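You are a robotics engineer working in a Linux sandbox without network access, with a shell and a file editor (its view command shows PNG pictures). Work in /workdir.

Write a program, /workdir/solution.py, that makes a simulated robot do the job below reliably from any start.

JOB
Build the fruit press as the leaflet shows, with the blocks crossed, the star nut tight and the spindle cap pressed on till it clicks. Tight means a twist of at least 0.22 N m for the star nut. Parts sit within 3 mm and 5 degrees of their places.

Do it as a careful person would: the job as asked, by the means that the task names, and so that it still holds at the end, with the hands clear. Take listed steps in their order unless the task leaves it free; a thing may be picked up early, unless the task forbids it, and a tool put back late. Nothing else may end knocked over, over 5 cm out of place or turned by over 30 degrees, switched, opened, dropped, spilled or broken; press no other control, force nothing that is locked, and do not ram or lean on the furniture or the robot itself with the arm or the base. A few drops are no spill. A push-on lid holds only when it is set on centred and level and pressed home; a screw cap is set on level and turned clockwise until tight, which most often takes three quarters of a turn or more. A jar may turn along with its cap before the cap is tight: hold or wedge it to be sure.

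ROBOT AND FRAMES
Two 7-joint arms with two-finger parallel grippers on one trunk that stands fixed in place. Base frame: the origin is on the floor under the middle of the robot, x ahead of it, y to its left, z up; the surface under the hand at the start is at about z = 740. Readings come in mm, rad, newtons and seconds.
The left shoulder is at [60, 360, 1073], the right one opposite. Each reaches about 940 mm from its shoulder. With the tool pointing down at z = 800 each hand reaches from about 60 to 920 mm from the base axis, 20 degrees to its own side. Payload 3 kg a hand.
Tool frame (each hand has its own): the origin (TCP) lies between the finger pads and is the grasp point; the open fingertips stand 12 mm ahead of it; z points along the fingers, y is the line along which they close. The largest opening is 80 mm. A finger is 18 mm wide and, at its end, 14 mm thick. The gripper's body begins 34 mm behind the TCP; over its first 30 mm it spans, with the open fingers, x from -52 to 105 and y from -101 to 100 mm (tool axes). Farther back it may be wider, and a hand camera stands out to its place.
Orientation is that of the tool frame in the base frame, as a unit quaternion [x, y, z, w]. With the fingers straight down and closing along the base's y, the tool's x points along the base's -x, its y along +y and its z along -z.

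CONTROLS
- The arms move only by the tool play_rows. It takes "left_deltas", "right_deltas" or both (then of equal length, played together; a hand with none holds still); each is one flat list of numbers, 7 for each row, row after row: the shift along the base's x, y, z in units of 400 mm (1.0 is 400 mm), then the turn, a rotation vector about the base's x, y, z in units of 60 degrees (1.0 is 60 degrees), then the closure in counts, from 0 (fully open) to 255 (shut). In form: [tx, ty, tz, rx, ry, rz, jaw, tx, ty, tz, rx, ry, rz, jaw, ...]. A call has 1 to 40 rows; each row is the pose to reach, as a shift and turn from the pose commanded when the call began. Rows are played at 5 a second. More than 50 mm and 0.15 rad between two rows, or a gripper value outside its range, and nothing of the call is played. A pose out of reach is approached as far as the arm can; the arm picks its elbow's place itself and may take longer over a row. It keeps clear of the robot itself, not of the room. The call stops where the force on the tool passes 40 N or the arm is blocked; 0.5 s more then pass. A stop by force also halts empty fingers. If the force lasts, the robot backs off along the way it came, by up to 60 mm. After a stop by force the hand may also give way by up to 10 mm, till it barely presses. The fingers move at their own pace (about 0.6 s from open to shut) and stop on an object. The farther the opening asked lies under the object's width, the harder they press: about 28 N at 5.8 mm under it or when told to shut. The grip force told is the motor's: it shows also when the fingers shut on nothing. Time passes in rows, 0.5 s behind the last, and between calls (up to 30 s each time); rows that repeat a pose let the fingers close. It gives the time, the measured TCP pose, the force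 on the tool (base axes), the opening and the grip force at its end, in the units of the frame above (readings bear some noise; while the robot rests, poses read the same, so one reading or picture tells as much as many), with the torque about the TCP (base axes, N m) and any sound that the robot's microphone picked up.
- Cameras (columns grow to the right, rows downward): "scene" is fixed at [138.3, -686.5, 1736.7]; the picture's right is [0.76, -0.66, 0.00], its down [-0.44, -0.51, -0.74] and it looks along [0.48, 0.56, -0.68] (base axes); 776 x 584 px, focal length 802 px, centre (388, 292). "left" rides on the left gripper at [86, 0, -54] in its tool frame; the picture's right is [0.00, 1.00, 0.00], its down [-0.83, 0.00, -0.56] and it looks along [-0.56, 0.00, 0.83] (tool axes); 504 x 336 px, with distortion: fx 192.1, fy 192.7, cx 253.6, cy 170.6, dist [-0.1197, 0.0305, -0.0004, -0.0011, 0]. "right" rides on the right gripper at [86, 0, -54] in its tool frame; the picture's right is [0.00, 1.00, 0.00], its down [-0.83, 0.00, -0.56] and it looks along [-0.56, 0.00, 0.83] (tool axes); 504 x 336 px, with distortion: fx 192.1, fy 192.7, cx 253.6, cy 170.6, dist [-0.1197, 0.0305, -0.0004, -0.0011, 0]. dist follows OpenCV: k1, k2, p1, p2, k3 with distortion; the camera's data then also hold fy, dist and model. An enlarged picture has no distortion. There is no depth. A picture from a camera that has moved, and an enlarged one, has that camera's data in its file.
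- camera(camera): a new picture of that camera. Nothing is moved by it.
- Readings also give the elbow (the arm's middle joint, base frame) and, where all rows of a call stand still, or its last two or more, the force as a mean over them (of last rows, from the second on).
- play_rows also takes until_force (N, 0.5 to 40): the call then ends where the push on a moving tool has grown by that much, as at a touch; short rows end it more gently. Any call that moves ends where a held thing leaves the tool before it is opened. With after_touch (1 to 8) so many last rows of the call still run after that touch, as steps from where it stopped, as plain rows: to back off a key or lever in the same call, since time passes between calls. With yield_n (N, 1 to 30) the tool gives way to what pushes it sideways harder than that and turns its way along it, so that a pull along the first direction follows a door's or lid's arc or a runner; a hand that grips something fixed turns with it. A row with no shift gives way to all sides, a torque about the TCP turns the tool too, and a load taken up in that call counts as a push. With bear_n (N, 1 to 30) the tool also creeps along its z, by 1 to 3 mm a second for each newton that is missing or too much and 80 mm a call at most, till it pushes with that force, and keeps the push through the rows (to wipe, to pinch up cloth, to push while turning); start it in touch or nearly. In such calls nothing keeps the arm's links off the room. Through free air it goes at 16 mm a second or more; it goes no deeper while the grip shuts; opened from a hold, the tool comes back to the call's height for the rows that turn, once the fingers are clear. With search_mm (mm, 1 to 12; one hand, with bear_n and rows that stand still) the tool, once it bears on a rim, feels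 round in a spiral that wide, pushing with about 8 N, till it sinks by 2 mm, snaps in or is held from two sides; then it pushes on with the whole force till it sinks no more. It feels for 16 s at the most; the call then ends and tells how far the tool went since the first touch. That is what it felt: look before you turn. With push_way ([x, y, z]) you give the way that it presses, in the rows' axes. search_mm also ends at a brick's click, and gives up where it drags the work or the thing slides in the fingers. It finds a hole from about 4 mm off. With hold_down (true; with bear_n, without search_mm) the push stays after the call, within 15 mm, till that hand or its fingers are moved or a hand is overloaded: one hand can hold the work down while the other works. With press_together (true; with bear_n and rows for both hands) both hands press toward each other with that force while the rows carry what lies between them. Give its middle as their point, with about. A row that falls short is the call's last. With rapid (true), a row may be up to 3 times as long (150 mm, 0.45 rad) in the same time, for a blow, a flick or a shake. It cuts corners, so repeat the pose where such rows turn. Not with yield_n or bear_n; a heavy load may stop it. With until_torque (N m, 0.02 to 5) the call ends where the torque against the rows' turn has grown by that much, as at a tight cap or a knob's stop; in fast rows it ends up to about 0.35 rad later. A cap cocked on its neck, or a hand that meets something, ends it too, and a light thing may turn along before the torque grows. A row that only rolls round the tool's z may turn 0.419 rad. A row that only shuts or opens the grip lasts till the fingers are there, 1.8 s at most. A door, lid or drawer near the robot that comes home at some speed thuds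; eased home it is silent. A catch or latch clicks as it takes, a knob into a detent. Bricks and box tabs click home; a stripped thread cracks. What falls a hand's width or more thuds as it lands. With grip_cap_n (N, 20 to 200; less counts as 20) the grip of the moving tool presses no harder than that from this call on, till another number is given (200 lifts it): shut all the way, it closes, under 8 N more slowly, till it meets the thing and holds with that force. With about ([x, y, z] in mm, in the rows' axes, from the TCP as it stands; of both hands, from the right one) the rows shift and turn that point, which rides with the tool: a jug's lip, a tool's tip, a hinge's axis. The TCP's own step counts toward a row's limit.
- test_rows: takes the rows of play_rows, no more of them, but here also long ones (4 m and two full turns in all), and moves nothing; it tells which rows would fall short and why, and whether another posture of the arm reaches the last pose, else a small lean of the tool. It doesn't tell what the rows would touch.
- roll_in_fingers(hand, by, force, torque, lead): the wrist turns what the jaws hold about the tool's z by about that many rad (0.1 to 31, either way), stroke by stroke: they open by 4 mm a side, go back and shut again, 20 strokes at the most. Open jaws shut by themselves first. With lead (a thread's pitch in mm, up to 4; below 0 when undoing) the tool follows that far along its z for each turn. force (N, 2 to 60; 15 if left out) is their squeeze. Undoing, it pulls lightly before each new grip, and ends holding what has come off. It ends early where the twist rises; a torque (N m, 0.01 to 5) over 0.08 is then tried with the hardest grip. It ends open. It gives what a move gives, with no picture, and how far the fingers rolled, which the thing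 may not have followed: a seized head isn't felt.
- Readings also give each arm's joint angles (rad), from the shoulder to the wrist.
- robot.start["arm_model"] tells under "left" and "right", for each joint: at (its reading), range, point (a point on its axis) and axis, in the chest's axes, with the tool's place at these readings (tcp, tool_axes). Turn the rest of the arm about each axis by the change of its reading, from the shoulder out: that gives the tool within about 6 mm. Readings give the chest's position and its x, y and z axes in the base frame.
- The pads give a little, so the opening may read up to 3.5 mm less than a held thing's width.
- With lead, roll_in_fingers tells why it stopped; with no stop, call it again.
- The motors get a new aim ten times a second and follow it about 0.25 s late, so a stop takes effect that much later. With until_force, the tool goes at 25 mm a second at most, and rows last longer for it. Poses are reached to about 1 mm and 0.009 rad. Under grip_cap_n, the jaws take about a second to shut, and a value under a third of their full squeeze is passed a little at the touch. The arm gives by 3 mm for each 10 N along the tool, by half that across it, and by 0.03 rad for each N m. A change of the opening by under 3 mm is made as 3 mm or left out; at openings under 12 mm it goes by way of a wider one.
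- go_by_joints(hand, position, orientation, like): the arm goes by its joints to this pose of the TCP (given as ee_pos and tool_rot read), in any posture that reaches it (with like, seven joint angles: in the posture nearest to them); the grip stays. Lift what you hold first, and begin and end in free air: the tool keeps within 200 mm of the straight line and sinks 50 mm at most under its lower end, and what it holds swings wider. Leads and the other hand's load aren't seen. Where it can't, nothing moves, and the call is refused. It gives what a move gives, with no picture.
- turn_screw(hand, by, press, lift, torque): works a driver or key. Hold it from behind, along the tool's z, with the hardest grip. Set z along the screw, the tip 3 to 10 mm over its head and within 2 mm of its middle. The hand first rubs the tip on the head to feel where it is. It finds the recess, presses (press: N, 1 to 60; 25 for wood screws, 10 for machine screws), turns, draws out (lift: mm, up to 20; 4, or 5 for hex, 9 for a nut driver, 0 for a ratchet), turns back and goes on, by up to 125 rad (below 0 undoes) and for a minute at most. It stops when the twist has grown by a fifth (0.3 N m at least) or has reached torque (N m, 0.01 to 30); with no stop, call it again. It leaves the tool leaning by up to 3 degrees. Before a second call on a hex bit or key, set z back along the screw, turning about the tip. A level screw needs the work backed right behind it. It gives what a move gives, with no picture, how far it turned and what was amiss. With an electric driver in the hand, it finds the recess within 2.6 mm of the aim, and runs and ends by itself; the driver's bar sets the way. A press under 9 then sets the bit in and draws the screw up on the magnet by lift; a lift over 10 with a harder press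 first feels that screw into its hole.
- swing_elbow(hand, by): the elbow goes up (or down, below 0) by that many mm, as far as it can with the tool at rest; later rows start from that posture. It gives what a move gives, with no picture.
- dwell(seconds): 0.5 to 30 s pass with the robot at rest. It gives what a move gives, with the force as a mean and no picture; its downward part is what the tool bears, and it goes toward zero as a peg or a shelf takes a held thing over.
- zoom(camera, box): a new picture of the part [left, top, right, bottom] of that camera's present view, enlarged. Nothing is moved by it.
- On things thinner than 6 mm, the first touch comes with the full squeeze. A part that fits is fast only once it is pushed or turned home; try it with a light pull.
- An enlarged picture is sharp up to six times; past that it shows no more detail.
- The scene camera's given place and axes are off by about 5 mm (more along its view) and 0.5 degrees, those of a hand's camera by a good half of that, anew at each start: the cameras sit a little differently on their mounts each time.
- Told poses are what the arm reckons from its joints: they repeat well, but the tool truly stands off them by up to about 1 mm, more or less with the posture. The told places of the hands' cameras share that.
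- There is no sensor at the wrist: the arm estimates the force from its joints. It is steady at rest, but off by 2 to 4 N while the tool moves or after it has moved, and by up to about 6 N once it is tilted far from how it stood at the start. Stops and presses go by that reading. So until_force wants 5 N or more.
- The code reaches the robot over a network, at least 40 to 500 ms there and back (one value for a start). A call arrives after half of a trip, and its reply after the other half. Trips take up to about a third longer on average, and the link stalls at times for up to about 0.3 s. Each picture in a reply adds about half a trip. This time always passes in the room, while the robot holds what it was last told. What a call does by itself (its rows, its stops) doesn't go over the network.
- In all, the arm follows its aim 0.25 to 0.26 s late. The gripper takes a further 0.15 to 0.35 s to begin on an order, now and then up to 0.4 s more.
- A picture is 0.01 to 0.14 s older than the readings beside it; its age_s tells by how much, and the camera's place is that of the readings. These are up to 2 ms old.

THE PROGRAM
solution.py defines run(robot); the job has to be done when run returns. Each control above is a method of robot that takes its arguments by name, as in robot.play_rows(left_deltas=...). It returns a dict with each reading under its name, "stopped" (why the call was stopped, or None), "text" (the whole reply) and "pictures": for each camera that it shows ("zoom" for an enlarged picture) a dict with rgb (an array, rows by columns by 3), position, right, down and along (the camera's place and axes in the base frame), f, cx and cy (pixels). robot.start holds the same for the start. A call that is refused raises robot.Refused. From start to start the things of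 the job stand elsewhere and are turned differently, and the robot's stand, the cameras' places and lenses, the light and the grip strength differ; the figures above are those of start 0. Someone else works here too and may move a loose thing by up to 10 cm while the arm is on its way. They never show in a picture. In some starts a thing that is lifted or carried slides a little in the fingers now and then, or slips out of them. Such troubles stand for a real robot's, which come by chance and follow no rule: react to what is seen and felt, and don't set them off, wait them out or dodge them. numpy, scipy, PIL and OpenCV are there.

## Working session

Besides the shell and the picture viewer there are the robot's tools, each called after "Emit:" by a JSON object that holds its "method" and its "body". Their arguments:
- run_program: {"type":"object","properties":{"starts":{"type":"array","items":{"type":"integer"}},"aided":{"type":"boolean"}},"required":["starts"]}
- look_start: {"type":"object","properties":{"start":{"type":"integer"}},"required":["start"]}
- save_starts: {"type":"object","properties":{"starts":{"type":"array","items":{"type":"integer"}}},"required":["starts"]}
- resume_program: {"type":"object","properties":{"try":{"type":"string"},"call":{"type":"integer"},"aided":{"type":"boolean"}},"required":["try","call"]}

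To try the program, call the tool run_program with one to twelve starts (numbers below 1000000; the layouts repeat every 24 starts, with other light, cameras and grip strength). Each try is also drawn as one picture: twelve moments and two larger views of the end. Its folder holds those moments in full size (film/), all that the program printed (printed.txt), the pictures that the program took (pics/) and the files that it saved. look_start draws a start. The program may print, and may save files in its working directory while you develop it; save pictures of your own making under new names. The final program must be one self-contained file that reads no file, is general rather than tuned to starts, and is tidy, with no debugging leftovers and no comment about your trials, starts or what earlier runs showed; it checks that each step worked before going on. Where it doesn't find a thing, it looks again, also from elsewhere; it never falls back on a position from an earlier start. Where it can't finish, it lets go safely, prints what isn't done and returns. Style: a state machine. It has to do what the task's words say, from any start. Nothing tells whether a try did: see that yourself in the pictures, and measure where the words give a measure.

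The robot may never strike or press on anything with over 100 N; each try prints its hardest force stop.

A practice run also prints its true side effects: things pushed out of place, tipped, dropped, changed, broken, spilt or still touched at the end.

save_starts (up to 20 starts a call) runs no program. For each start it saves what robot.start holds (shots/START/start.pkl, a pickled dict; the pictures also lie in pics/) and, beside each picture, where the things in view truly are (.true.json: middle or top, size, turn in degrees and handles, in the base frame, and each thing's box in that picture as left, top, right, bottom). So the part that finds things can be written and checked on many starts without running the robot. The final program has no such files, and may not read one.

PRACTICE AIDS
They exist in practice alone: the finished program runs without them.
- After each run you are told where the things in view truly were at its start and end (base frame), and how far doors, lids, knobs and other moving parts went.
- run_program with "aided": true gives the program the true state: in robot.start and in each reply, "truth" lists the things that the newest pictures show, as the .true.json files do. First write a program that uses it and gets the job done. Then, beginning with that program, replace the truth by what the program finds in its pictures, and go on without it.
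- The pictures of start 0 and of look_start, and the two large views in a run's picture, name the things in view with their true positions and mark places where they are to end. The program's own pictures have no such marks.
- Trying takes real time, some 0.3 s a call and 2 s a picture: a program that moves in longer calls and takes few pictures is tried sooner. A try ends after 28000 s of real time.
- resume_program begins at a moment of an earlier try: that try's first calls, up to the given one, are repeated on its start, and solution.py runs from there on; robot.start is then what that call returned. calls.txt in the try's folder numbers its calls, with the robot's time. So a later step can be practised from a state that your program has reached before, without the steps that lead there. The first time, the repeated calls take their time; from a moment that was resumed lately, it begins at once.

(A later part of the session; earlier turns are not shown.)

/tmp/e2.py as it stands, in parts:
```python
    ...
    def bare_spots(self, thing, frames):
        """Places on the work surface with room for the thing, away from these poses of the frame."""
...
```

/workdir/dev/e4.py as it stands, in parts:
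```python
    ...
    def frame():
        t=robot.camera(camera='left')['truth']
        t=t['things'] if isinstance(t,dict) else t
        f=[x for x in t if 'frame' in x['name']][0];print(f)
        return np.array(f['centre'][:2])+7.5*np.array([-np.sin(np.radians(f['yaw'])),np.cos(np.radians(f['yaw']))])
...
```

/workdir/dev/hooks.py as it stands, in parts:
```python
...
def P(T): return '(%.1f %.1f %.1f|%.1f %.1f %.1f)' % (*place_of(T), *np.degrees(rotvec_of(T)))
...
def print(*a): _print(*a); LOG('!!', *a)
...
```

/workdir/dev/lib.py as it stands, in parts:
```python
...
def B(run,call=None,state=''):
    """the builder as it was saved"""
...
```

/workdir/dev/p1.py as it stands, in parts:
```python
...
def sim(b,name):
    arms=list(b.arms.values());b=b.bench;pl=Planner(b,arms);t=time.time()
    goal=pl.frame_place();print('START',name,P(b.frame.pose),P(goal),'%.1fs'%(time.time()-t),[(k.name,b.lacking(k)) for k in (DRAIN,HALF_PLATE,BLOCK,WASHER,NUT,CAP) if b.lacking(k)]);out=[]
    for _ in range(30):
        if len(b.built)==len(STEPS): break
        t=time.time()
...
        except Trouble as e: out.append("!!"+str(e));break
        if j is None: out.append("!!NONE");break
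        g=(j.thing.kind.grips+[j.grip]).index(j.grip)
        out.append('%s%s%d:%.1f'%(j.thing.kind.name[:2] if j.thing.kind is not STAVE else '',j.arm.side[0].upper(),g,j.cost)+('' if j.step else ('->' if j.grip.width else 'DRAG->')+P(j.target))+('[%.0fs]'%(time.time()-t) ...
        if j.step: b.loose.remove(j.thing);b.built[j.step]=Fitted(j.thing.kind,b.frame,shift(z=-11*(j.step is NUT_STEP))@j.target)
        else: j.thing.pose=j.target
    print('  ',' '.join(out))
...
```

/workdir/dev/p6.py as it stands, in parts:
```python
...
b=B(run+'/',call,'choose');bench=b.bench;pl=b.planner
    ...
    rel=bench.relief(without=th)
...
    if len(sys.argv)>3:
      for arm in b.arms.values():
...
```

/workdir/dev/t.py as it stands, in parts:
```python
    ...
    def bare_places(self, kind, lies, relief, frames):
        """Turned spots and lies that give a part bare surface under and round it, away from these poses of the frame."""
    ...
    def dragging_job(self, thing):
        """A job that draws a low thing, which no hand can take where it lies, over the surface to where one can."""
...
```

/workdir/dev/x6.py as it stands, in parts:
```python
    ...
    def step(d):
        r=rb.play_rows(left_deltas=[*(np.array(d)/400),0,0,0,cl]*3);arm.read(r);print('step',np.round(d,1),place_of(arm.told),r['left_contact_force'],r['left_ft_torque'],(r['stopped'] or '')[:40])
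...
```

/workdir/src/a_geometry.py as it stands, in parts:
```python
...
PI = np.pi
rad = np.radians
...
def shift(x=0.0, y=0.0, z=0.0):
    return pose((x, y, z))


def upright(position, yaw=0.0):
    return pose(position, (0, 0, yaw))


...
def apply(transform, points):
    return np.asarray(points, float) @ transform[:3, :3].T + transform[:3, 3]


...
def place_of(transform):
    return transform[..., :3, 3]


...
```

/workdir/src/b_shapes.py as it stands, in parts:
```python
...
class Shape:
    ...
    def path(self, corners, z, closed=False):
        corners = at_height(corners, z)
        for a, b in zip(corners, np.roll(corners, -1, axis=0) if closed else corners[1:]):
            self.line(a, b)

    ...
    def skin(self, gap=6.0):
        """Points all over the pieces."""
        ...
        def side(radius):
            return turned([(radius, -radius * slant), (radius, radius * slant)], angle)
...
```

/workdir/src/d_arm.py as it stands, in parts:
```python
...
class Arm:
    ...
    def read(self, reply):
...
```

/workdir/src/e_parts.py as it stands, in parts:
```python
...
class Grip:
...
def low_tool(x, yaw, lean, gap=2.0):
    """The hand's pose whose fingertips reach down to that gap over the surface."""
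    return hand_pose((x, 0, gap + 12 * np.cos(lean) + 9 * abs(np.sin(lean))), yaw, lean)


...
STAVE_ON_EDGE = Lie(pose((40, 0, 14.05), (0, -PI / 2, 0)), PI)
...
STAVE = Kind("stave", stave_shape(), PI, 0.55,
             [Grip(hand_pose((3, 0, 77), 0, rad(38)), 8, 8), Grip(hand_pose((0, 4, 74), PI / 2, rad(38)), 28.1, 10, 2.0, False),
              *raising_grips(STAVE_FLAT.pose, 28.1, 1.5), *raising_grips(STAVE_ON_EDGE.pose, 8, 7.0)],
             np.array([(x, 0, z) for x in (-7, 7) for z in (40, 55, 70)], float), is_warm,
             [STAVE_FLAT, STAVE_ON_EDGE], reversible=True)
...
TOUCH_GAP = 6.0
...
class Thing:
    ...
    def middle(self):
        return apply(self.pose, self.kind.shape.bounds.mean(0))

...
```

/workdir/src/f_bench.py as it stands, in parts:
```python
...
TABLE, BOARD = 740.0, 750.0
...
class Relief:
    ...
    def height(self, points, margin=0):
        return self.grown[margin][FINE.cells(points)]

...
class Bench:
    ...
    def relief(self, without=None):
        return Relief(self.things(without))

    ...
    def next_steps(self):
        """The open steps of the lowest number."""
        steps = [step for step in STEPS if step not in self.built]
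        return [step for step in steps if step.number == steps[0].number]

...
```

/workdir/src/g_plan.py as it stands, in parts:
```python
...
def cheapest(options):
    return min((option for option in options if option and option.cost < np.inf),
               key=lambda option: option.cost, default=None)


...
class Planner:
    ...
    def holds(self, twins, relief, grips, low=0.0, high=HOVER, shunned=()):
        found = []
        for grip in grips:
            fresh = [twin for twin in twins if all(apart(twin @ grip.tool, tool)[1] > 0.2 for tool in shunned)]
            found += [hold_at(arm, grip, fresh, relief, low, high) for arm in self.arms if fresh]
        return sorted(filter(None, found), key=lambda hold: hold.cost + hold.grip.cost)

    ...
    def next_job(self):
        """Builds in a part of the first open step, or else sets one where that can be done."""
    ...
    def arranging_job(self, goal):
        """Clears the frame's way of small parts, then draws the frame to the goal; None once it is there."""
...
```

```bash
cd /workdir/dev; export OMP_NUM_THREADS=1 OPENBLAS_NUM_THREADS=1
python - <<'E'
s=open('p1.py').read()
s=s.replace("try: j=pl.arranging_job(goal) or pl.next_job()","try: j=pl.arranging_job(goal) or pl.next_job() or cheapest(pl.dragging_job(x) for x in b.loose if x.kind is b.next_steps()[0].kind)")
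s=s.replace("'' if j.step else '->'+P(j.target))","'' if j.step else ('->' if j.grip.width else 'DRAG->')+P(j.target))")
open('p1.py','w').write(s)
s=open('p6.py').read()
s=s.replace("""    radius=np.ptp(kind.skin[:,:2],axis=0).max()/2
    print('spots',len(pl.bare_spots(radius,[bench.frame.pose])),'radius',radius)
""","""    print('spots',len(list(pl.bare_places(kind,kind.lies[:1],rel,[bench.frame.pose]))))
    for nm,f in (('next',pl.next_job),('drag',lambda:pl.dragging_job(th))):
        t=time.time();j=f();print(nm,j and (j.arm.side,P(j.target),j.step and j.step.number,round(float(j.cost),1),P(j.start@j.grip.tool)),'%.1fs'%(time.time()-t))
""")
open('p6.py','w').write(s)
E
(timeout 550 python p1.py 029 > /tmp/p1a.txt 2>&1 &) ; timeout 550 python p1.py 033 > /tmp/p1b.txt 2>&1; sleep 20; cat /tmp/p1a.txt /tmp/p1b.txt
```

```text
START 029_start36 (737.2 -44.7 740.3 y-105.6) (617.2 -51.7 740.3 y-105.6) 0.3s []
   frR2:0.5->(617.2 -51.7 740.3 y-105.6) drR0:0.8 haR0:2.0 haR8:2.7->(680.0 -400.0 742.0 y60.0) haR0:2.1 R0:0.8 L0:0.8 L0:0.8 L0:0.8 L0:0.8 L0:0.8 L0:0.9 L0:0.9 L0:0.9 L0:1.5 blR0:1.1 blR0:0.3 waL2:0.0 stR5:0.9->(620.0 180.0 750.0 y120.0) stL2:0.0 spL3:1.2
START 029_start37 (740.8 13.3 739.8 y-88.9) (630.8 13.3 739.8 y-88.9) 0.2s []
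   frL2:1.5->(630.8 13.3 739.8 y-88.9) drR0:0.8 haR0:2.3 haR12:2.7->(660.0 -320.0 742.0 y-120.0) haR0:2.1 L0:0.8 L0:0.8 L0:0.8 L0:0.8 L0:0.8 L0:0.9 L0:0.9 L0:0.9 L0:0.9 L0:3.1 blR0:0.8 blR0:0.3 waL7:2.2->(800.0 500.0 742.0 y-140.0) waL2:0.0 stL5:0.9->(640.0 280.0 750.0 y180.0) stL2:0.0 spL3:1.0
START 029_start38 (757.3 -49.9 739.7 y-111.8) (647.3 -70.9 739.7 y-111.8) 0.3s []
   frL2:1.9->(647.3 -70.9 739.7 y-111.8) drR0:0.8 haR0:2.2 haR8:2.7->(700.0 -380.0 742.0 y90.0) haR0:2.1 L0:0.8 L0:0.8 L0:0.8 L0:0.8 L0:0.9 L0:1.1 L0:1.2 L0:1.6 L0:1.6 L0:1.3->(660.0 240.0 750.0 y-150.0) R0:0.9 blR0:0.9 blR0:0.4 waL2:0.0 stL2:0.8 spL2:0.3
START 029_start39 (730.9 90.7 740.3 y-97.7) (630.9 48.7 740.3 y-97.7) 0.2s []
   frL2:1.5->(630.9 48.7 740.3 y-97.7) drR0:0.8 haR0:2.2 haR12:2.8->(680.0 -240.0 742.0 y60.0) haR0:2.2 L0:0.8 L0:0.8 L0:0.8 L0:0.8 L0:0.8 L0:0.9 L0:0.9 L0:0.9 L0:1.5 L0:2.3 blR0:0.9 blR0:1.1 waL3:0.7 stL3:3.0 spL3:0.6
START 029_start40 (733.3 -47.3 739.3 y-82.7) (633.3 -82.3 739.3 y-82.7) 0.4s []
   frR2:1.1->(633.3 -82.3 739.3 y-82.7) drR0:0.9 haR0:2.1 haR8:2.7->(700.0 -380.0 742.0 y90.0) haR0:2.1 L0:0.8 L0:0.8 L0:0.8 L0:0.8 L0:0.8 L0:0.9 L0:0.9 L0:1.2 L0:2.9 L0:1.3->(640.0 260.0 750.0 y-150.0)[2s] R0:0.8 blR0:0.9 blR0:0.4 waL2:0.1 stL3:2.2 spL3:0.8
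START 029_start41 (756.8 98.2 740.6 y-87.8) (626.8 84.2 740.6 y-87.8) 0.3s []
   frL2:2.0->(626.8 84.2 740.6 y-87.8) drR0:0.8 haR0:2.2 haR12:3.1->(660.0 -220.0 742.0 y60.0) haL0:2.4 L0:0.8 L0:0.8 L0:0.8 L0:0.8 L0:0.8 L0:0.9 L0:0.9 L0:0.9 L0:1.1 L0:1.4 blR0:0.9 blR0:1.2 waL2:0.0 stL3:0.5 spL2:0.3
START 029_start42 (759.5 110.6 740.3 y-90.3) (629.5 68.6 740.3 y-90.3) 0.2s []
   frR2:1.1->(629.5 68.6 740.3 y-90.3) drR0:0.8 haR0:2.4 haR12:3.1->(660.0 -220.0 742.0 y-120.0) haR0:2.6 L0:0.8 L0:0.8 L0:0.8 L0:0.8 L0:0.8 L0:0.9 L0:0.9 L0:0.9 L0:1.2 L0:1.6 blR0:0.9 blR0:1.1 waL4:0.3 stL3:2.5 spL2:0.3
START 029_start43 (741.1 10.1 739.9 y-107.1) (641.1 -17.9 739.9 y-107.1) 0.2s []
   waL2:0.4->(640.0 220.0 750.0 y-130.0) spL2:0.5->(640.0 280.0 750.0 y-130.0)[4s] frL2:1.9->(641.1 -17.9 739.9 y-107.1) drR0:0.8 haR0:2.0 haR12:2.7->(640.0 -320.0 742.0 y-120.0) haR0:2.1 L0:0.8 L0:0.8 L0:0.8 L0:0.8 L0:0.8 L0:0.8 L0:0.9 L0:1.1 L0:1.4 L0:3.3 blR0:1.1 blR0:0.5 waL2:0.0 stL5:0.9->(620.0 500.0 742.0 y-150.0) stL2:0.0 spL2:0.3
START 029_start44 (749.7 52.4 739.8 y-92.5) (629.7 31.4 739.8 y-92.5) 0.2s []
   frR2:1.4->(629.7 31.4 739.8 y-92.5) drR0:0.8 haR0:2.0 haR12:2.7->(680.0 -280.0 742.0 y60.0) haR0:2.1 L0:0.8 L0:0.8 L0:0.8 L0:0.8 L0:0.8 L0:0.8 L0:0.9 L0:0.9 L0:1.1 L0:2.2 blR0:1.1 blR0:0.6 waL2:0.0 stL2:0.0 spL3:0.9
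START 029_start45 (758.9 49.9 740.1 y-88.6) (628.9 63.9 740.1 y-88.6) 0.2s []
   stL2:0.5->(660.0 280.0 750.0 y-150.0) frL2:1.1->(628.9 63.9 740.1 y-88.6) drR0:0.8 haR0:2.1 haR12:3.1->(680.0 -280.0 742.0 y60.0) haR0:2.5 L0:0.8 L0:0.8 L0:0.8 L0:0.8 L0:0.8 L0:0.8 L0:0.9 L0:0.9 L0:1.0 L0:1.6 blR0:0.8 blR0:0.9 waL3:0.2 stL2:0.0 spL2:0.3
START 029_start46 (746.2 78.6 740.1 y-80.6) (636.2 64.6 740.1 y-80.6) 0.3s []
   frL2:1.2->(636.2 64.6 740.1 y-80.6) drR0:0.8 haR0:2.2 haR12:3.5->(680.0 -240.0 742.0 y90.0) haR0:2.8 L0:0.8 L0:0.8 L0:0.8 L0:0.8 L0:0.8 L0:0.9 L0:0.9 L0:0.9 L0:0.9 L0:4.0 blR0:0.8 blR0:0.7 waL3:2.1 stL3:1.9 spL2:0.3
START 029_start47 (753.8 16.5 741.4 y-101.4) (643.8 -11.5 741.4 y-101.4) 0.4s []
   frL2:1.4->(643.8 -11.5 741.4 y-101.4) drR0:0.8 haR0:2.0 haR12:2.7->(640.0 -320.0 742.0 y-120.0) haR0:2.1 L0:0.8 L0:0.8 L0:0.8 L0:0.8 L0:0.8 L0:0.9 L0:0.9 L0:0.9 L0:1.5 L0:2.0 blR0:0.8 blR0:0.4 waL2:0.0 stL3:0.4 spL2:0.6
START 033_start48 (750.7 92.5 739.8 y-82.5) (630.7 78.5 739.8 y-82.5) 0.3s []
   frL2:1.4->(630.7 78.5 739.8 y-82.5) drR0:0.8 haR0:2.1 haR12:3.2->(660.0 -220.0 742.0 y60.0) haL0:2.4 L0:0.8 L0:0.8 L0:0.8 L0:0.8 L0:0.8 L0:0.9 L0:0.9 L0:0.9 L0:0.9 L0:1.7 blR0:0.8 blR0:0.9 waL2:0.0 stL6:1.2->(780.0 580.0 742.0 y-150.0) stL2:0.1 spL2:0.3
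START 033_start49 (741.5 120.5 739.5 y-65.5) (631.5 113.5 739.5 y-65.5) 0.4s []
   frL2:0.3->(631.5 113.5 739.5 y-65.5) drR0:0.8 haR0:2.3 haR12:3.6->(660.0 -240.0 742.0 y60.0) haL0:2.7 L0:0.8 L0:0.8 L0:0.8 L0:0.8 L0:0.8 L0:0.8 L0:0.9 L0:0.9 L0:1.0 L0:1.9 blR0:1.1 blR0:0.4 waL2:0.0 stL5:0.9->(640.0 440.0 750.0 y-150.0) stL2:0.0 spL3:0.7
START 033_start50 (746.3 -17.3 740.8 y-101.5) (636.3 -45.3 740.8 y-101.5) 0.3s []
   frR2:1.3->(636.3 -45.3 740.8 y-101.5) drR0:0.8 haR0:2.0 haR8:2.7->(680.0 -380.0 742.0 y90.0) haR0:2.1 R0:0.8 L0:0.8 L0:0.8 L0:0.8 L0:0.8 L0:0.8 L0:0.9 L0:0.9 L0:1.3 L0:1.8 blR0:0.8 blR0:0.3 waL4:0.7 stL2:0.0 spL2:0.3
START 033_start51 (732.9 -52.0 741.4 y-91.8) (632.9 -38.0 741.4 y-91.8) 0.2s []
   waL2:0.5->(660.0 180.0 750.0 y-140.0) frL2:1.6->(632.9 -38.0 741.4 y-91.8) drR0:0.8 haR0:2.1 haR12:2.6->(640.0 -360.0 742.0 y-120.0) haR0:2.1 L0:0.8 L0:0.8 L0:0.8 L0:0.8 L0:0.8 L0:0.9 L0:0.9 L0:0.9 L0:1.7 L0:3.3 blR0:0.8 blR0:0.4 waL2:0.0 stL3:0.5 spR2:0.3
START 033_start52 (731.6 108.5 739.7 y-91.6) (631.6 66.5 739.7 y-91.6) 0.3s []
   frL2:1.2->(631.6 66.5 739.7 y-91.6) drR0:0.8 haR0:2.2 haR12:3.2->(680.0 -240.0 742.0 y90.0) haR0:2.6 L0:0.8 L0:0.8 L0:0.8 L0:0.8 L0:0.8 L0:0.9 L0:0.9 L0:0.9 L0:1.4 L0:1.7 blR0:0.8 blR0:1.1 waL3:1.2 stL2:0.0 spL2:1.0
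START 033_start53 (751.1 -32.5 739.6 y-94.5) (631.1 -39.5 739.6 y-94.5) 0.3s []
   frR2:0.9->(631.1 -39.5 739.6 y-94.5) drR0:0.8 haR0:2.0 haR8:2.7->(680.0 -380.0 742.0 y90.0) haR0:2.1 L0:0.8 L0:0.8 L0:0.8 L0:0.8 L0:0.8 L0:0.9 L0:0.9 L0:0.9 L0:1.5 L0:4.0 blR0:0.8 blR0:0.3 waL2:0.0 stL2:0.0 spL2:0.3
START 033_start54 (754.4 179.3 740.4 y-74.5) (644.4 158.3 740.4 y-74.5) 0.2s []
   spL2:0.5->(660.0 500.0 750.0 y-150.0)[4s] frL2:1.1->(644.4 158.3 740.4 y-74.5) drR0:0.8 haR0:2.8 haR12:2.7->(680.0 -160.0 742.0 y60.0) haL0:2.1 L0:0.8 L0:0.8 L0:0.8 L0:0.8 L0:0.8 L0:0.9 L0:0.9 L0:0.9 L0:1.1 L0:1.7 blL0:1.2 blR0:0.7 waL2:0.0 stL2:0.0 spL2:0.3
START 033_start55 (740.7 59.6 740.4 y-89.9) (630.7 45.6 740.4 y-89.9) 3.7s []
   frR2:1.8->(630.7 45.6 740.4 y-89.9) drR0:0.8 haR0:2.1 haR12:2.9->(640.0 -260.0 742.0 y-120.0) haR0:2.3 L0:0.8 L0:0.8 L0:0.8 L0:0.8 L0:0.8 L0:0.8 L0:0.9 L0:0.9 L0:1.0 L0:2.5 blR0:0.8 blR0:0.7 waL2:0.0 stL13:4.4DRAG->(901.8 237.3 742.0 y43.4) stL6:1.4->(660.0 340.0 750.0 y-150.0) stL2:0.0 spL2:0.3
START 033_start56 (752.0 46.8 740.2 y-77.4) (642.0 53.8 740.2 y-77.4) 0.3s []
   frL2:0.6->(642.0 53.8 740.2 y-77.4) drR0:0.8 haR0:2.1 haR12:3.4->(680.0 -280.0 742.0 y60.0) haR0:2.9 L0:0.8 L0:0.8 L0:0.8 L0:0.8 L0:0.8 L0:0.9 L0:0.9 L0:0.9 L0:2.3 L0:1.8->(620.0 280.0 750.0 y-150.0) R0:1.2 blR0:0.8 blR0:0.4 waL2:0.0 stL3:0.6 spL3:1.2
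START 033_start57 (733.3 -44.3 740.3 y-92.1) (633.3 -37.3 740.3 y-92.1) 0.2s []
   spL2:0.7->(660.0 180.0 750.0 y-140.0)[4s] frR2:1.7->(633.3 -37.3 740.3 y-92.1) drR0:0.8 haR0:2.0 haR12:2.6->(640.0 -380.0 742.0 y-120.0) haR0:2.1 L0:0.8 L0:0.8 L0:0.8 L0:0.8 L0:0.8 L0:0.9 L0:0.9 L0:0.9 L0:1.6 L0:3.2 blR0:1.1 blR0:0.3 waL3:0.8 stL6:4.1->(660.0 260.0 750.0 y-150.0) stL2:0.0 spL2:0.3
START 033_start58 (743.1 16.0 740.4 y-97.1) (623.1 -5.0 740.4 y-97.1) 0.2s []
   stL2:0.5->(620.0 240.0 750.0 y-150.0) frR2:1.0->(623.1 -5.0 740.4 y-97.1) drR0:0.8 haR0:2.1 haR12:2.6->(680.0 -320.0 742.0 y60.0) haR0:2.1 L0:0.8 L0:0.8 L0:0.8 L0:0.8 L0:0.8 L0:0.8 L0:0.9 L0:0.9 L0:1.3 L0:2.0 blR0:0.8 blR0:0.4 waL2:0.0 stL2:0.0 spL2:0.3
START 033_start59 (750.7 45.6 740.3 y-95.5) (630.7 24.6 740.3 y-95.5) 0.3s []
   frR2:1.2->(630.7 24.6 740.3 y-95.5) drR0:0.8 haR0:2.4 haR12:2.7->(660.0 -260.0 742.0 y-120.0) haR0:2.1 L0:0.8 L0:0.8 L0:0.8 L0:0.8 L0:0.8 L0:0.8 L0:0.9 L0:0.9 L0:1.4 L0:1.9 blR0:0.9 blR0:0.6 waL3:0.1 stL5:1.3->(780.0 560.0 742.0 y-120.0) stL2:0.0 spL2:0.3
```

```bash
cd /workdir/dev; export OMP_NUM_THREADS=1 OPENBLAS_NUM_THREADS=1
for a in "033_start49 170" "033_start55 591" "033_start59 852"; do echo == $a; timeout 170 python p6.py $a; done; ls ../runs/033_start56/st | tail -30
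```

```text
== 033_start49 170
frame (632.8 116.4 740.3 y-65.6) rack (764.9 388.4 750.0 y-2.9) [('block', '(704.4 -113.1 742.0 y92.3)'), ('block', '(640.5 -119.3 742.0 y92.4)'), ('star nut', '(542.7 393.1 742.0 y39.9)'), ('washer', '(668.9 282.0 750.0 y-0.0)'), ('spindle cap', '(860.8 479.6 742.0 y0.0)'), ('half plate', '(714.2 -226.0 743.6 y106.9)')]
seatings [('l', 0, 2.0)]
thing (714.2 -226.0 743.6 y106.9) axis [-0. -0.  1.] in rack (-20.1 -616.2 -6.4 y109.8) shunned 0
takes [('r', 5, 0.0), ('r', 1, 0.0), ('r', 9, 0.0), ('r', 4, 0.0), ('r', 8, 0.0), ('r', 2, 0.0), ('r', 0, 0.0), ('r', 6, 0.0), ('r', 10, 0.0), ('r', 11, 0.1), ('r', 7, 0.1), ('r', 3, 0.1), ('r', 12, 0.4)]
spots 404
next ('right', '(780.0 -100.0 742.0 y60.0)', None, 4.0, '(685.3 -234.8 785.5 y106.9)') 1.0s
drag None 0.1s
== 033_start55 591
frame (632.6 42.0 740.4 y-90.8) rack (782.6 339.0 750.0 y0.1) [('spindle cap', '(588.0 433.2 750.0 y0.0)'), ('star nut', '(893.2 167.6 740.4 y43.5)')]
seatings [('l', 2, 0.0), ('r', 2, 0.0), ('l', 3, 0.0), ('r', 3, 0.0), ('l', 1, 0.0), ('l', 4, 0.0), ('r', 1, 0.0), ('r', 4, 0.0)]
thing (893.2 167.6 740.4 y43.5) axis [ 0. -0.  1.] in rack (110.3 -171.6 -9.6 y43.3) shunned 0
takes []
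spots 212
next None 0.1s
drag ('left', '(902.4 237.0 740.4 y43.5)', None, 4.2, '(879.4 178.4 778.8 y180.0)') 0.8s
== 033_start59 852
frame (634.5 24.0 740.0 y-95.8) rack (754.3 343.0 750.0 y2.0) [('star nut', '(870.2 295.4 742.0 y43.6)'), ('spindle cap', '(664.9 412.0 750.0 y0.0)'), ('washer', '(861.5 344.9 740.0 y2.2)')]
seatings [('l', 2, 0.0), ('r', 2, 0.0), ('l', 3, 0.0), ('r', 3, 0.0), ('r', 1, 0.0), ('r', 4, 0.0), ('l', 4, 0.0), ('l', 1, 0.0)]
thing (861.5 344.9 740.0 y2.2) axis [-0.    0.01  1.  ] in rack (107.2 -1.7 -10.0 y0.3) shunned 0
takes []
spots 193
next None 0.2s
drag ('left', '(870.6 414.3 740.0 y2.2)', None, 3.8, '(857.4 353.7 770.5 y180.0)') 0.7s
0611_verify.pkl
0614_choose.pkl
0614_pick.pkl
0624_insert.pkl
0634_verify.pkl
0637_choose.pkl
0637_tighten.pkl
0650_choose.pkl
0650_tighten.pkl
0663_choose.pkl
0663_tighten.pkl
0679_choose.pkl
0679_tighten.pkl
0692_choose.pkl
0692_tighten.pkl
0707_choose.pkl
0707_tighten.pkl
0720_choose.pkl
0720_tighten.pkl
0734_choose.pkl
0734_tighten.pkl
0758_choose.pkl
0758_pick.pkl
0769_insert.pkl
0778_press.pkl
0780_verify.pkl
0783_choose.pkl
0783_inspect.pkl
0785_leave.pkl
lens.pkl
```

```bash
cd /workdir/dev; export OMP_NUM_THREADS=1 OPENBLAS_NUM_THREADS=1; cat > p7.py <<'E'
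from lib import *
# Monte Carlo: a stave dropped round the press / along its way; can the planner bring it home?
run,seed,N=sys.argv[1],int(sys.argv[2]),int(sys.argv[3])
rng=np.random.default_rng(seed)
fs=sorted(glob.glob('/workdir/runs/%s/st/*_choose.pkl'%run))
cands=[]
for f in fs:
    b=B(run+'/',int(os.path.basename(f)[:4]),'choose')
    if b.bench.next_steps() and b.bench.next_steps()[0].kind is STAVE: cands.append(int(os.path.basename(f)[:4]))
import copy
for it in range(N):
    b=B(run+'/',cands[-1],'choose');bench=b.bench;pl=b.planner
    th=[t for t in bench.loose if t.kind is STAVE][0]
    rel=bench.relief(without=th)
    while True:
        F=place_of(bench.frame.pose);R=place_of(bench.rack.pose)
        c=F+(R-F)*rng.uniform(0,1) if rng.random()<.5 else F
        p=c+np.r_[rng.normal(0,60,2),0];lie=STAVE.toppled[rng.random()<.3]
        p[2]=TABLE;T=upright(p,rng.uniform(0,6.3))@lie.pose;pts=apply(T,STAVE.skin);h=rel.height(pts)
        if h.max()>751 or pts[:,0].min()<530 or np.ptp(h)>1: continue
        th.pose=shift(z=h.max()-TABLE)@T;break
    out=['%s rel frame %s rack %s'%('edge' if lie is STAVE_ON_EDGE else 'flat',(th.middle-F)[:2].round(),(th.middle-R)[:2].round())+' y%.0f'%np.degrees(np.arctan2(T[1,2],T[0,2]))]
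    for k in range(5):
        t=time.time();j=pl.next_job() or pl.dragging_job(th)
        if j is None: out.append('!!NONE');break
        g=(STAVE.grips+STAVE.shifting_grips+[j.grip]).index(j.grip)
        out.append('%s%s:%.1f[%.0fs]'%(j.arm.side[0],g if j.grip.width else 'DRAG',j.cost,time.time()-t))
        if j.step: break
        th.pose=j.target
    print(*out,flush=True)
E
(timeout 500 python p7.py 033_start56 1 25 > /tmp/a.txt 2>&1 &); timeout 500 python p7.py 033_start50 2 25 > /tmp/b.txt 2>&1; sleep 15; cat /tmp/a.txt /tmp/b.txt
```

```text
edge rel frame [ 46. -99.] rack [ -91. -377.] y-6 rDRAG:2.8[1s] r18:3.5[2s] r5:4.0[1s] r0:1.3[0s]
edge rel frame [121. -64.] rack [ -15. -342.] y103 r5:4.7[1s] r0:1.3[0s]
flat rel frame [122. -37.] rack [ -14. -315.] y11 !!NONE
flat rel frame [  4. 120.] rack [-132. -158.] y-172 !!NONE
edge rel frame [-21. 444.] rack [-157.  166.] y-12 l4:4.0[1s] r0:1.3[0s]
flat rel frame [-21. 213.] rack [-157.  -65.] y104 l2:4.4[1s] r0:1.3[0s]
edge rel frame [ 86. -38.] rack [ -50. -316.] y-104 !!NONE
flat rel frame [149.  83.] rack [  13. -195.] y168 l8:4.7[3s] l3:4.1[1s] r0:1.3[0s]
edge rel frame [153.  -5.] rack [  17. -284.] y23 lDRAG:4.4[2s] l14:3.4[4s] l5:3.8[1s] r0:1.3[0s]
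flat rel frame [ 42. 114.] rack [ -94. -165.] y158 !!NONE
flat rel frame [178. 125.] rack [  42. -153.] y-180 lDRAG:3.1[1s] l12:3.8[3s] l3:4.1[1s] r0:1.3[0s]
edge rel frame [ 50. 112.] rack [ -86. -167.] y117 l5:6.2[1s] r0:1.3[0s]
flat rel frame [ 88. -89.] rack [ -49. -367.] y-150 rDRAG:3.6[2s] r2:5.1[1s] r0:1.3[0s]
edge rel frame [ 82. 107.] rack [ -54. -172.] y123 lDRAG:4.0[1s] l4:4.2[1s] r0:1.3[0s]
edge rel frame [104. -77.] rack [ -33. -355.] y63 rDRAG:3.4[2s] r20:3.3[3s] r5:4.0[1s] r0:1.3[0s]
flat rel frame [ 22. 318.] rack [-115.   39.] y67 l3:4.5[1s] r0:1.3[0s]
flat rel frame [110.  -9.] rack [ -27. -287.] y57 !!NONE
edge rel frame [118. 130.] rack [ -19. -149.] y176 lDRAG:1.7[1s] l14:3.4[4s] l5:3.8[1s] r0:1.3[0s]
flat rel frame [ 83. 120.] rack [ -54. -159.] y-173 lDRAG:2.7[1s] l10:3.7[3s] l3:4.1[1s] r0:1.3[0s]
flat rel frame [132.  57.] rack [  -5. -221.] y-96 l13:3.5[2s] l3:4.1[1s] r0:1.3[0s]
edge rel frame [233. 216.] rack [ 96. -63.] y-94 !!NONE
flat rel frame [133. 103.] rack [  -4. -176.] y-14 l6:3.8[3s] l3:4.1[1s] r0:1.3[0s]
flat rel frame [98. 72.] rack [ -39. -206.] y-179 l10:5.5[2s] l3:4.1[1s] r0:1.3[0s]
edge rel frame [ 38. 117.] rack [ -98. -161.] y-21 lDRAG:3.3[1s] l14:3.8[4s] l5:3.8[1s] r0:1.3[0s]
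edge rel frame [39. 92.] rack [ -97. -186.] y-10 lDRAG:4.1[1s] l18:3.7[3s] l5:3.8[1s] r0:1.3[0s]
edge rel frame [238. 172.] rack [ 114. -120.] y-142 lDRAG:4.2[1s] l21:4.0[3s] l4:3.5[1s] r0:0.9[0s]
edge rel frame [  79. -112.] rack [ -45. -405.] y73 r4:3.9[1s] r0:0.9[0s]
flat rel frame [104.  78.] rack [ -20. -215.] y-161 l10:4.4[2s] l3:3.3[2s] r0:0.9[0s]
flat rel frame [ 89. 116.] rack [ -35. -177.] y164 lDRAG:5.9[2s] l10:4.4[3s] l3:3.3[2s] r0:0.9[0s]
flat rel frame [-33. 228.] rack [-157.  -65.] y-165 r3:3.2[2s] r0:0.9[0s]
edge rel frame [74. 69.] rack [ -50. -224.] y108 l5:5.7[1s] r0:0.9[0s]
flat rel frame [-40. 116.] rack [-164. -176.] y168 !!NONE
flat rel frame [128.  57.] rack [   4. -235.] y157 lDRAG:14.2[2s] l8:8.4[2s] l3:3.3[2s] r0:0.9[0s]
flat rel frame [134. 104.] rack [  10. -188.] y-160 l12:3.9[3s] l3:3.3[2s] r0:0.9[0s]
flat rel frame [ 17. 134.] rack [-107. -159.] y-162 lDRAG:7.7[1s] l12:3.8[3s] l3:3.3[2s] r0:0.9[0s]
flat rel frame [ 16. 116.] rack [-108. -177.] y-142 lDRAG:13.7[1s] l13:7.6[2s] l3:3.3[2s] r0:0.9[0s]
flat rel frame [140. -86.] rack [  16. -378.] y59 rDRAG:4.9[2s] r2:3.8[1s] r0:0.9[0s]
edge rel frame [ 24. 286.] rack [-100.   -7.] y-110 l4:3.3[1s] r0:0.9[0s]
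edge rel frame [183. -34.] rack [  59. -327.] y53 rDRAG:4.7[2s] r4:4.4[1s] r0:0.9[0s]
flat rel frame [263. 210.] rack [139. -82.] y75 !!NONE
flat rel frame [  87. -102.] rack [ -37. -395.] y-150 rDRAG:5.3[2s] r6:6.0[1s] r3:3.2[1s] r0:0.9[0s]
flat rel frame [183. -39.] rack [  59. -332.] y154 rDRAG:6.5[2s] r10:3.8[1s] r3:3.2[1s] r0:0.9[0s]
flat rel frame [ -33. -122.] rack [-158. -414.] y-159 l2:4.1[1s] r0:0.9[0s]
flat rel frame [-38. 115.] rack [-162. -178.] y-140 !!NONE
flat rel frame [  96. -114.] rack [ -28. -406.] y156 r8:3.6[2s] r3:3.2[1s] r0:0.9[0s]
flat rel frame [ 19. 126.] rack [-105. -167.] y164 lDRAG:11.6[1s] l10:4.4[2s] l3:3.3[2s] r0:0.9[0s]
edge rel frame [70. 92.] rack [ -54. -201.] y-1 lDRAG:5.2[2s] l18:3.4[3s] l5:3.1[1s] r0:0.9[0s]
edge rel frame [ -6. 193.] rack [-131.  -99.] y-121 l14:3.3[3s] l5:3.1[1s] r0:0.9[0s]
flat rel frame [91. 65.] rack [ -33. -228.] y136 !!NONE
flat rel frame [-47. 209.] rack [-171.  -84.] y95 l2:3.5[1s] r0:0.9[0s]
```

```bash
cd /workdir/dev; export OMP_NUM_THREADS=1 OPENBLAS_NUM_THREADS=1; grep -n "def hand_skin" -B22 -A32 ../src/b_shapes.py; cat > p8.py <<'E'
from lib import *
run=sys.argv[1]
fs=sorted(glob.glob('/workdir/runs/%s/st/*_choose.pkl'%run))
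cands=[int(os.path.basename(f)[:4]) for f in fs for b in [B(run+'/',int(os.path.basename(f)[:4]),'choose')] if b.bench.next_steps() and b.bench.next_steps()[0].kind is STAVE]
for lie,x,y,yaw in eval(sys.argv[2]):
    b=B(run+'/',cands[-1],'choose');bench=b.bench;pl=b.planner
    th=[t for t in bench.loose if t.kind is STAVE][0];rel=bench.relief(without=th)
    T=upright(place_of(bench.frame.pose)*(1,1,0)+(x,y,TABLE),rad(yaw+180))@STAVE.toppled[lie].pose;th.pose=shift(z=rel.height(apply(T,STAVE.skin)).max()-TABLE)@T
    points=apply(th.pose,STAVE.skin);top = points[points[:, 2] > points[:, 2].max() - 3]
    spot = np.append(top[:, :2].mean(0), top[:, 2].max());end = max(top - spot, key=norm) * (0.6, 0.6, 0)
    print((lie,x,y,yaw),th.middle.round())
    for lean in (-30,-25,-15,0,20,40):
        g=Grip(low_tool(0,0,rad(lean),TOUCH_GAP),0,0)
        print('  ',lean,[(k,int(np.degrees(yw)),h.arm.side[0],round(float(h.cost),1)) for k,aside in enumerate((0,end,-end)) for yw in np.arange(16)*PI/8 for h in pl.holds([upright(spot+aside,yw)],rel,[g],-TOUCH_GAP)][:8])
    j=pl.dragging_job(th);print('   job',j and (j.cost,place_of(j.target-j.start)))
E
python p8.py 033_start56 "[(0,122,-37,11),(0,4,120,-172),(1,86,-38,-104),(0,42,114,158),(0,110,-9,57),(1,233,216,-94),(0,-40,116,168),(1,-57,90,0),(0,-57,95,10)]"
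```

```text
258-    """A finger: its x leads away from the pad's face, its y is the tool's z."""
259-    shape = Shape()
260-    shape.fill([(0, 12), (14.5, 12), (26.5, -23), (26.5, -34), (0, -34)], -9.3, 9.3)
261-    return shape
262-
263-
264-FRAME, RACK, LOADED_RACK = frame_shape(), rack_shape(), rack_shape(loaded=True)
265-PALM, BRACKET, FINGER = palm_shape(), bracket_shape(), finger_shape()
266-PALM_IN_TOOL = pose(rotvec=(PI / 2, 0, 0))
267-BODY_SKIN = apply(PALM_IN_TOOL, np.vstack([PALM.skin(), BRACKET.skin(10.0)]))
268-FINGER_SKIN = FINGER.skin(4.0)
269-
270-
271-def fingers_at(width):
272-    finger = shift(y=width / 2) @ pose(rotvec=np.full(3, 2 * PI / 3 / np.sqrt(3)))
273-    return finger, upright((0, 0, 0), PI) @ finger
274-
275-
276-def hand_screens(tool, width):
277-    return [(PALM, tool @ PALM_IN_TOOL), *((FINGER, tool @ finger) for finger in fingers_at(width))]
278-
279-
280:def hand_skin(width):
281-    return np.vstack([BODY_SKIN, *(apply(finger, FINGER_SKIN) for finger in fingers_at(width))])
282-
283-
(0, 122, -37, 11) [766.  19. 744.]
   -30 [(2, 112, 'r', 1.4)]
   -25 [(2, 112, 'r', 2.6)]
   -15 []
   0 []
   20 []
   40 [(2, 292, 'r', 1.6)]
   job None
(0, 4, 120, -172) [648. 176. 744.]
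   -30 [(0, 247, 'l', 4.0), (0, 270, 'l', 0.0), (0, 292, 'l', 0.0), (0, 315, 'l', 0.8), (1, 247, 'l', 0.0), (1, 270, 'l', 0.0), (1, 292, 'l', 0.0), (1, 315, 'l', 0.0)]
   -25 [(0, 247, 'l', 0.3), (0, 270, 'l', 0.0), (0, 292, 'l', 0.0), (0, 315, 'l', 4.0), (1, 247, 'l', 0.0), (1, 270, 'l', 0.0), (1, 292, 'l', 0.0), (1, 315, 'l', 0.0)]
   -15 [(0, 247, 'l', 0.3), (0, 270, 'l', 0.0), (0, 292, 'l', 0.3), (1, 247, 'l', 0.0), (1, 270, 'l', 0.0), (1, 292, 'l', 0.0), (1, 315, 'l', 0.3), (1, 315, 'r', 1.1)]
   0 []
   20 []
   40 [(0, 45, 'l', 0.3), (0, 67, 'l', 0.1), (0, 90, 'l', 0.1), (0, 112, 'l', 0.4), (1, 45, 'l', 2.0), (1, 67, 'l', 0.1), (1, 90, 'l', 0.1), (1, 112, 'l', 0.1)]
   job None
(1, 86, -38, -104) [730.  18. 754.]
   -30 [(2, 135, 'r', 1.7)]
   -25 [(2, 135, 'r', 1.5)]
   -15 []
   0 []
   20 []
   40 []
   job None
(0, 42, 114, 158) [686. 170. 744.]
   -30 [(0, 270, 'l', 0.3), (0, 292, 'l', 0.3), (2, 270, 'l', 0.0), (2, 292, 'l', 0.3)]
   -25 [(0, 202, 'l', 4.0), (0, 270, 'l', 0.3), (0, 292, 'l', 0.3), (2, 270, 'l', 0.0), (2, 292, 'l', 0.3)]
   -15 [(0, 225, 'l', 0.0), (0, 247, 'l', 0.0), (0, 270, 'l', 0.0), (0, 292, 'l', 2.0), (1, 202, 'l', 0.8), (1, 225, 'l', 0.8), (1, 247, 'l', 0.3), (1, 270, 'l', 0.8)]
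   0 [(2, 225, 'l', 4.0), (2, 292, 'l', 4.0)]
   20 []
   40 [(0, 90, 'l', 0.1), (0, 112, 'l', 0.2), (2, 67, 'l', 0.4), (2, 90, 'l', 0.1), (2, 112, 'l', 0.4)]
   job (np.float64(9.592129253356191), array([104.1 , -13.71,   0.  ]))
(0, 110, -9, 57) [754.  47. 744.]
   -30 []
   -25 []
   -15 []
   0 []
   20 []
   40 []
   job None
(1, 233, 216, -94) [877. 272. 754.]
   -30 [(0, 0, 'l', 0.0), (0, 22, 'l', 0.0), (0, 45, 'l', 0.5), (0, 292, 'l', 0.8), (0, 315, 'l', 0.1), (0, 337, 'l', 0.0), (1, 0, 'l', 0.0), (1, 22, 'l', 0.8)]
   -25 [(0, 0, 'l', 0.0), (0, 22, 'l', 0.2), (0, 45, 'l', 0.6), (0, 292, 'l', 0.9), (0, 315, 'l', 0.3), (0, 337, 'l', 0.0), (1, 0, 'l', 0.0), (1, 22, 'l', 0.2)]
   -15 [(0, 0, 'l', 0.6), (0, 22, 'l', 0.7), (0, 45, 'l', 1.0), (0, 315, 'l', 0.8), (0, 337, 'l', 0.6), (1, 0, 'l', 0.5), (1, 22, 'l', 0.7), (1, 45, 'l', 1.0)]
   0 []
   20 [(0, 112, 'l', 1.3), (0, 157, 'l', 0.4), (0, 180, 'l', 0.2), (0, 202, 'l', 0.4), (0, 225, 'l', 0.8), (1, 112, 'l', 1.4), (1, 157, 'l', 0.3), (1, 180, 'l', 0.2)]
   40 [(0, 112, 'l', 0.7), (0, 135, 'l', 2.2), (0, 157, 'l', 1.0), (0, 180, 'l', 0.0), (0, 202, 'l', 0.0), (1, 112, 'l', 0.6), (1, 135, 'l', 2.6), (1, 157, 'l', 0.7)]
   job None
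(0, -40, 116, 168) [604. 172. 744.]
   -30 [(0, 247, 'l', 0.0), (0, 270, 'l', 0.0), (0, 292, 'l', 0.0), (0, 315, 'l', 0.0), (0, 315, 'r', 0.5), (0, 337, 'r', 0.9), (0, 337, 'l', 1.0), (1, 247, 'l', 0.0)]
   -25 [(0, 247, 'l', 0.3), (0, 270, 'l', 0.0), (0, 292, 'l', 0.0), (0, 315, 'l', 0.0), (0, 315, 'r', 0.5), (1, 247, 'l', 0.0), (1, 270, 'l', 0.0), (1, 292, 'l', 0.0)]
   -15 [(0, 247, 'l', 0.8), (0, 270, 'l', 0.0), (0, 292, 'l', 0.0), (0, 292, 'r', 1.7), (0, 315, 'l', 0.0), (0, 315, 'r', 0.3), (1, 247, 'l', 0.0), (1, 270, 'l', 0.0)]
   0 [(2, 337, 'l', 4.0), (2, 337, 'r', 4.1)]
   20 []
   40 [(0, 67, 'l', 0.1), (0, 90, 'l', 0.1), (0, 112, 'l', 0.2), (0, 135, 'r', 0.7), (0, 157, 'r', 0.3), (1, 45, 'l', 2.0), (1, 67, 'l', 0.4), (1, 90, 'l', 0.1)]
   job None
(1, -57, 90, 0) [587. 146. 754.]
   -30 [(0, 270, 'l', 0.3), (0, 292, 'l', 0.3), (0, 292, 'r', 2.2), (0, 315, 'l', 0.3), (0, 315, 'r', 0.4), (0, 337, 'r', 0.4), (0, 337, 'l', 0.4), (1, 0, 'l', 0.0)]
   -25 [(0, 270, 'l', 0.8), (0, 292, 'l', 0.3), (0, 292, 'r', 1.8), (0, 315, 'l', 0.3), (0, 315, 'r', 0.4), (0, 337, 'l', 0.8), (0, 337, 'r', 0.9), (1, 0, 'l', 0.0)]
   -15 [(0, 270, 'l', 4.0), (1, 0, 'l', 0.3), (1, 0, 'r', 0.3), (1, 270, 'l', 0.0), (1, 292, 'l', 0.0), (1, 292, 'r', 1.1), (1, 315, 'l', 0.0), (1, 315, 'r', 0.1)]
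   0 [(1, 270, 'l', 2.0), (1, 292, 'l', 0.8), (1, 292, 'r', 1.3), (1, 315, 'l', 0.8), (1, 315, 'r', 0.9), (1, 337, 'l', 2.0), (1, 337, 'r', 2.1)]
   20 [(1, 180, 'r', 0.3), (1, 180, 'l', 0.3)]
   40 [(0, 90, 'l', 0.4), (0, 112, 'l', 0.7), (0, 135, 'r', 0.3), (0, 157, 'r', 0.8), (1, 90, 'l', 0.1), (1, 112, 'l', 0.4), (1, 112, 'r', 0.8), (1, 135, 'r', 0.0)]
   job None
(0, -57, 95, 10) [587. 151. 744.]
   -30 [(0, 270, 'l', 0.3), (0, 292, 'l', 0.8), (0, 292, 'r', 3.0), (0, 315, 'l', 4.0), (0, 315, 'r', 4.1), (0, 337, 'r', 2.1), (0, 337, 'l', 2.3), (1, 292, 'l', 2.0)]
   -25 [(0, 270, 'l', 0.3), (0, 292, 'l', 0.8), (0, 292, 'r', 2.6), (0, 315, 'l', 2.0), (0, 315, 'r', 2.1), (0, 337, 'l', 0.8), (0, 337, 'r', 0.9), (2, 270, 'l', 0.0)]
   -15 [(0, 270, 'l', 2.0), (0, 292, 'l', 2.0), (0, 292, 'r', 3.1), (0, 315, 'l', 2.0), (0, 315, 'r', 2.1), (0, 337, 'l', 4.0), (0, 337, 'r', 4.1), (2, 270, 'l', 0.3)]
   0 []
   20 []
   40 [(0, 90, 'l', 0.9), (0, 112, 'l', 1.1), (0, 135, 'r', 2.0), (0, 157, 'r', 2.0), (2, 90, 'l', 0.1), (2, 112, 'l', 0.3), (2, 112, 'r', 1.0), (2, 135, 'r', 0.0)]
   job None
```

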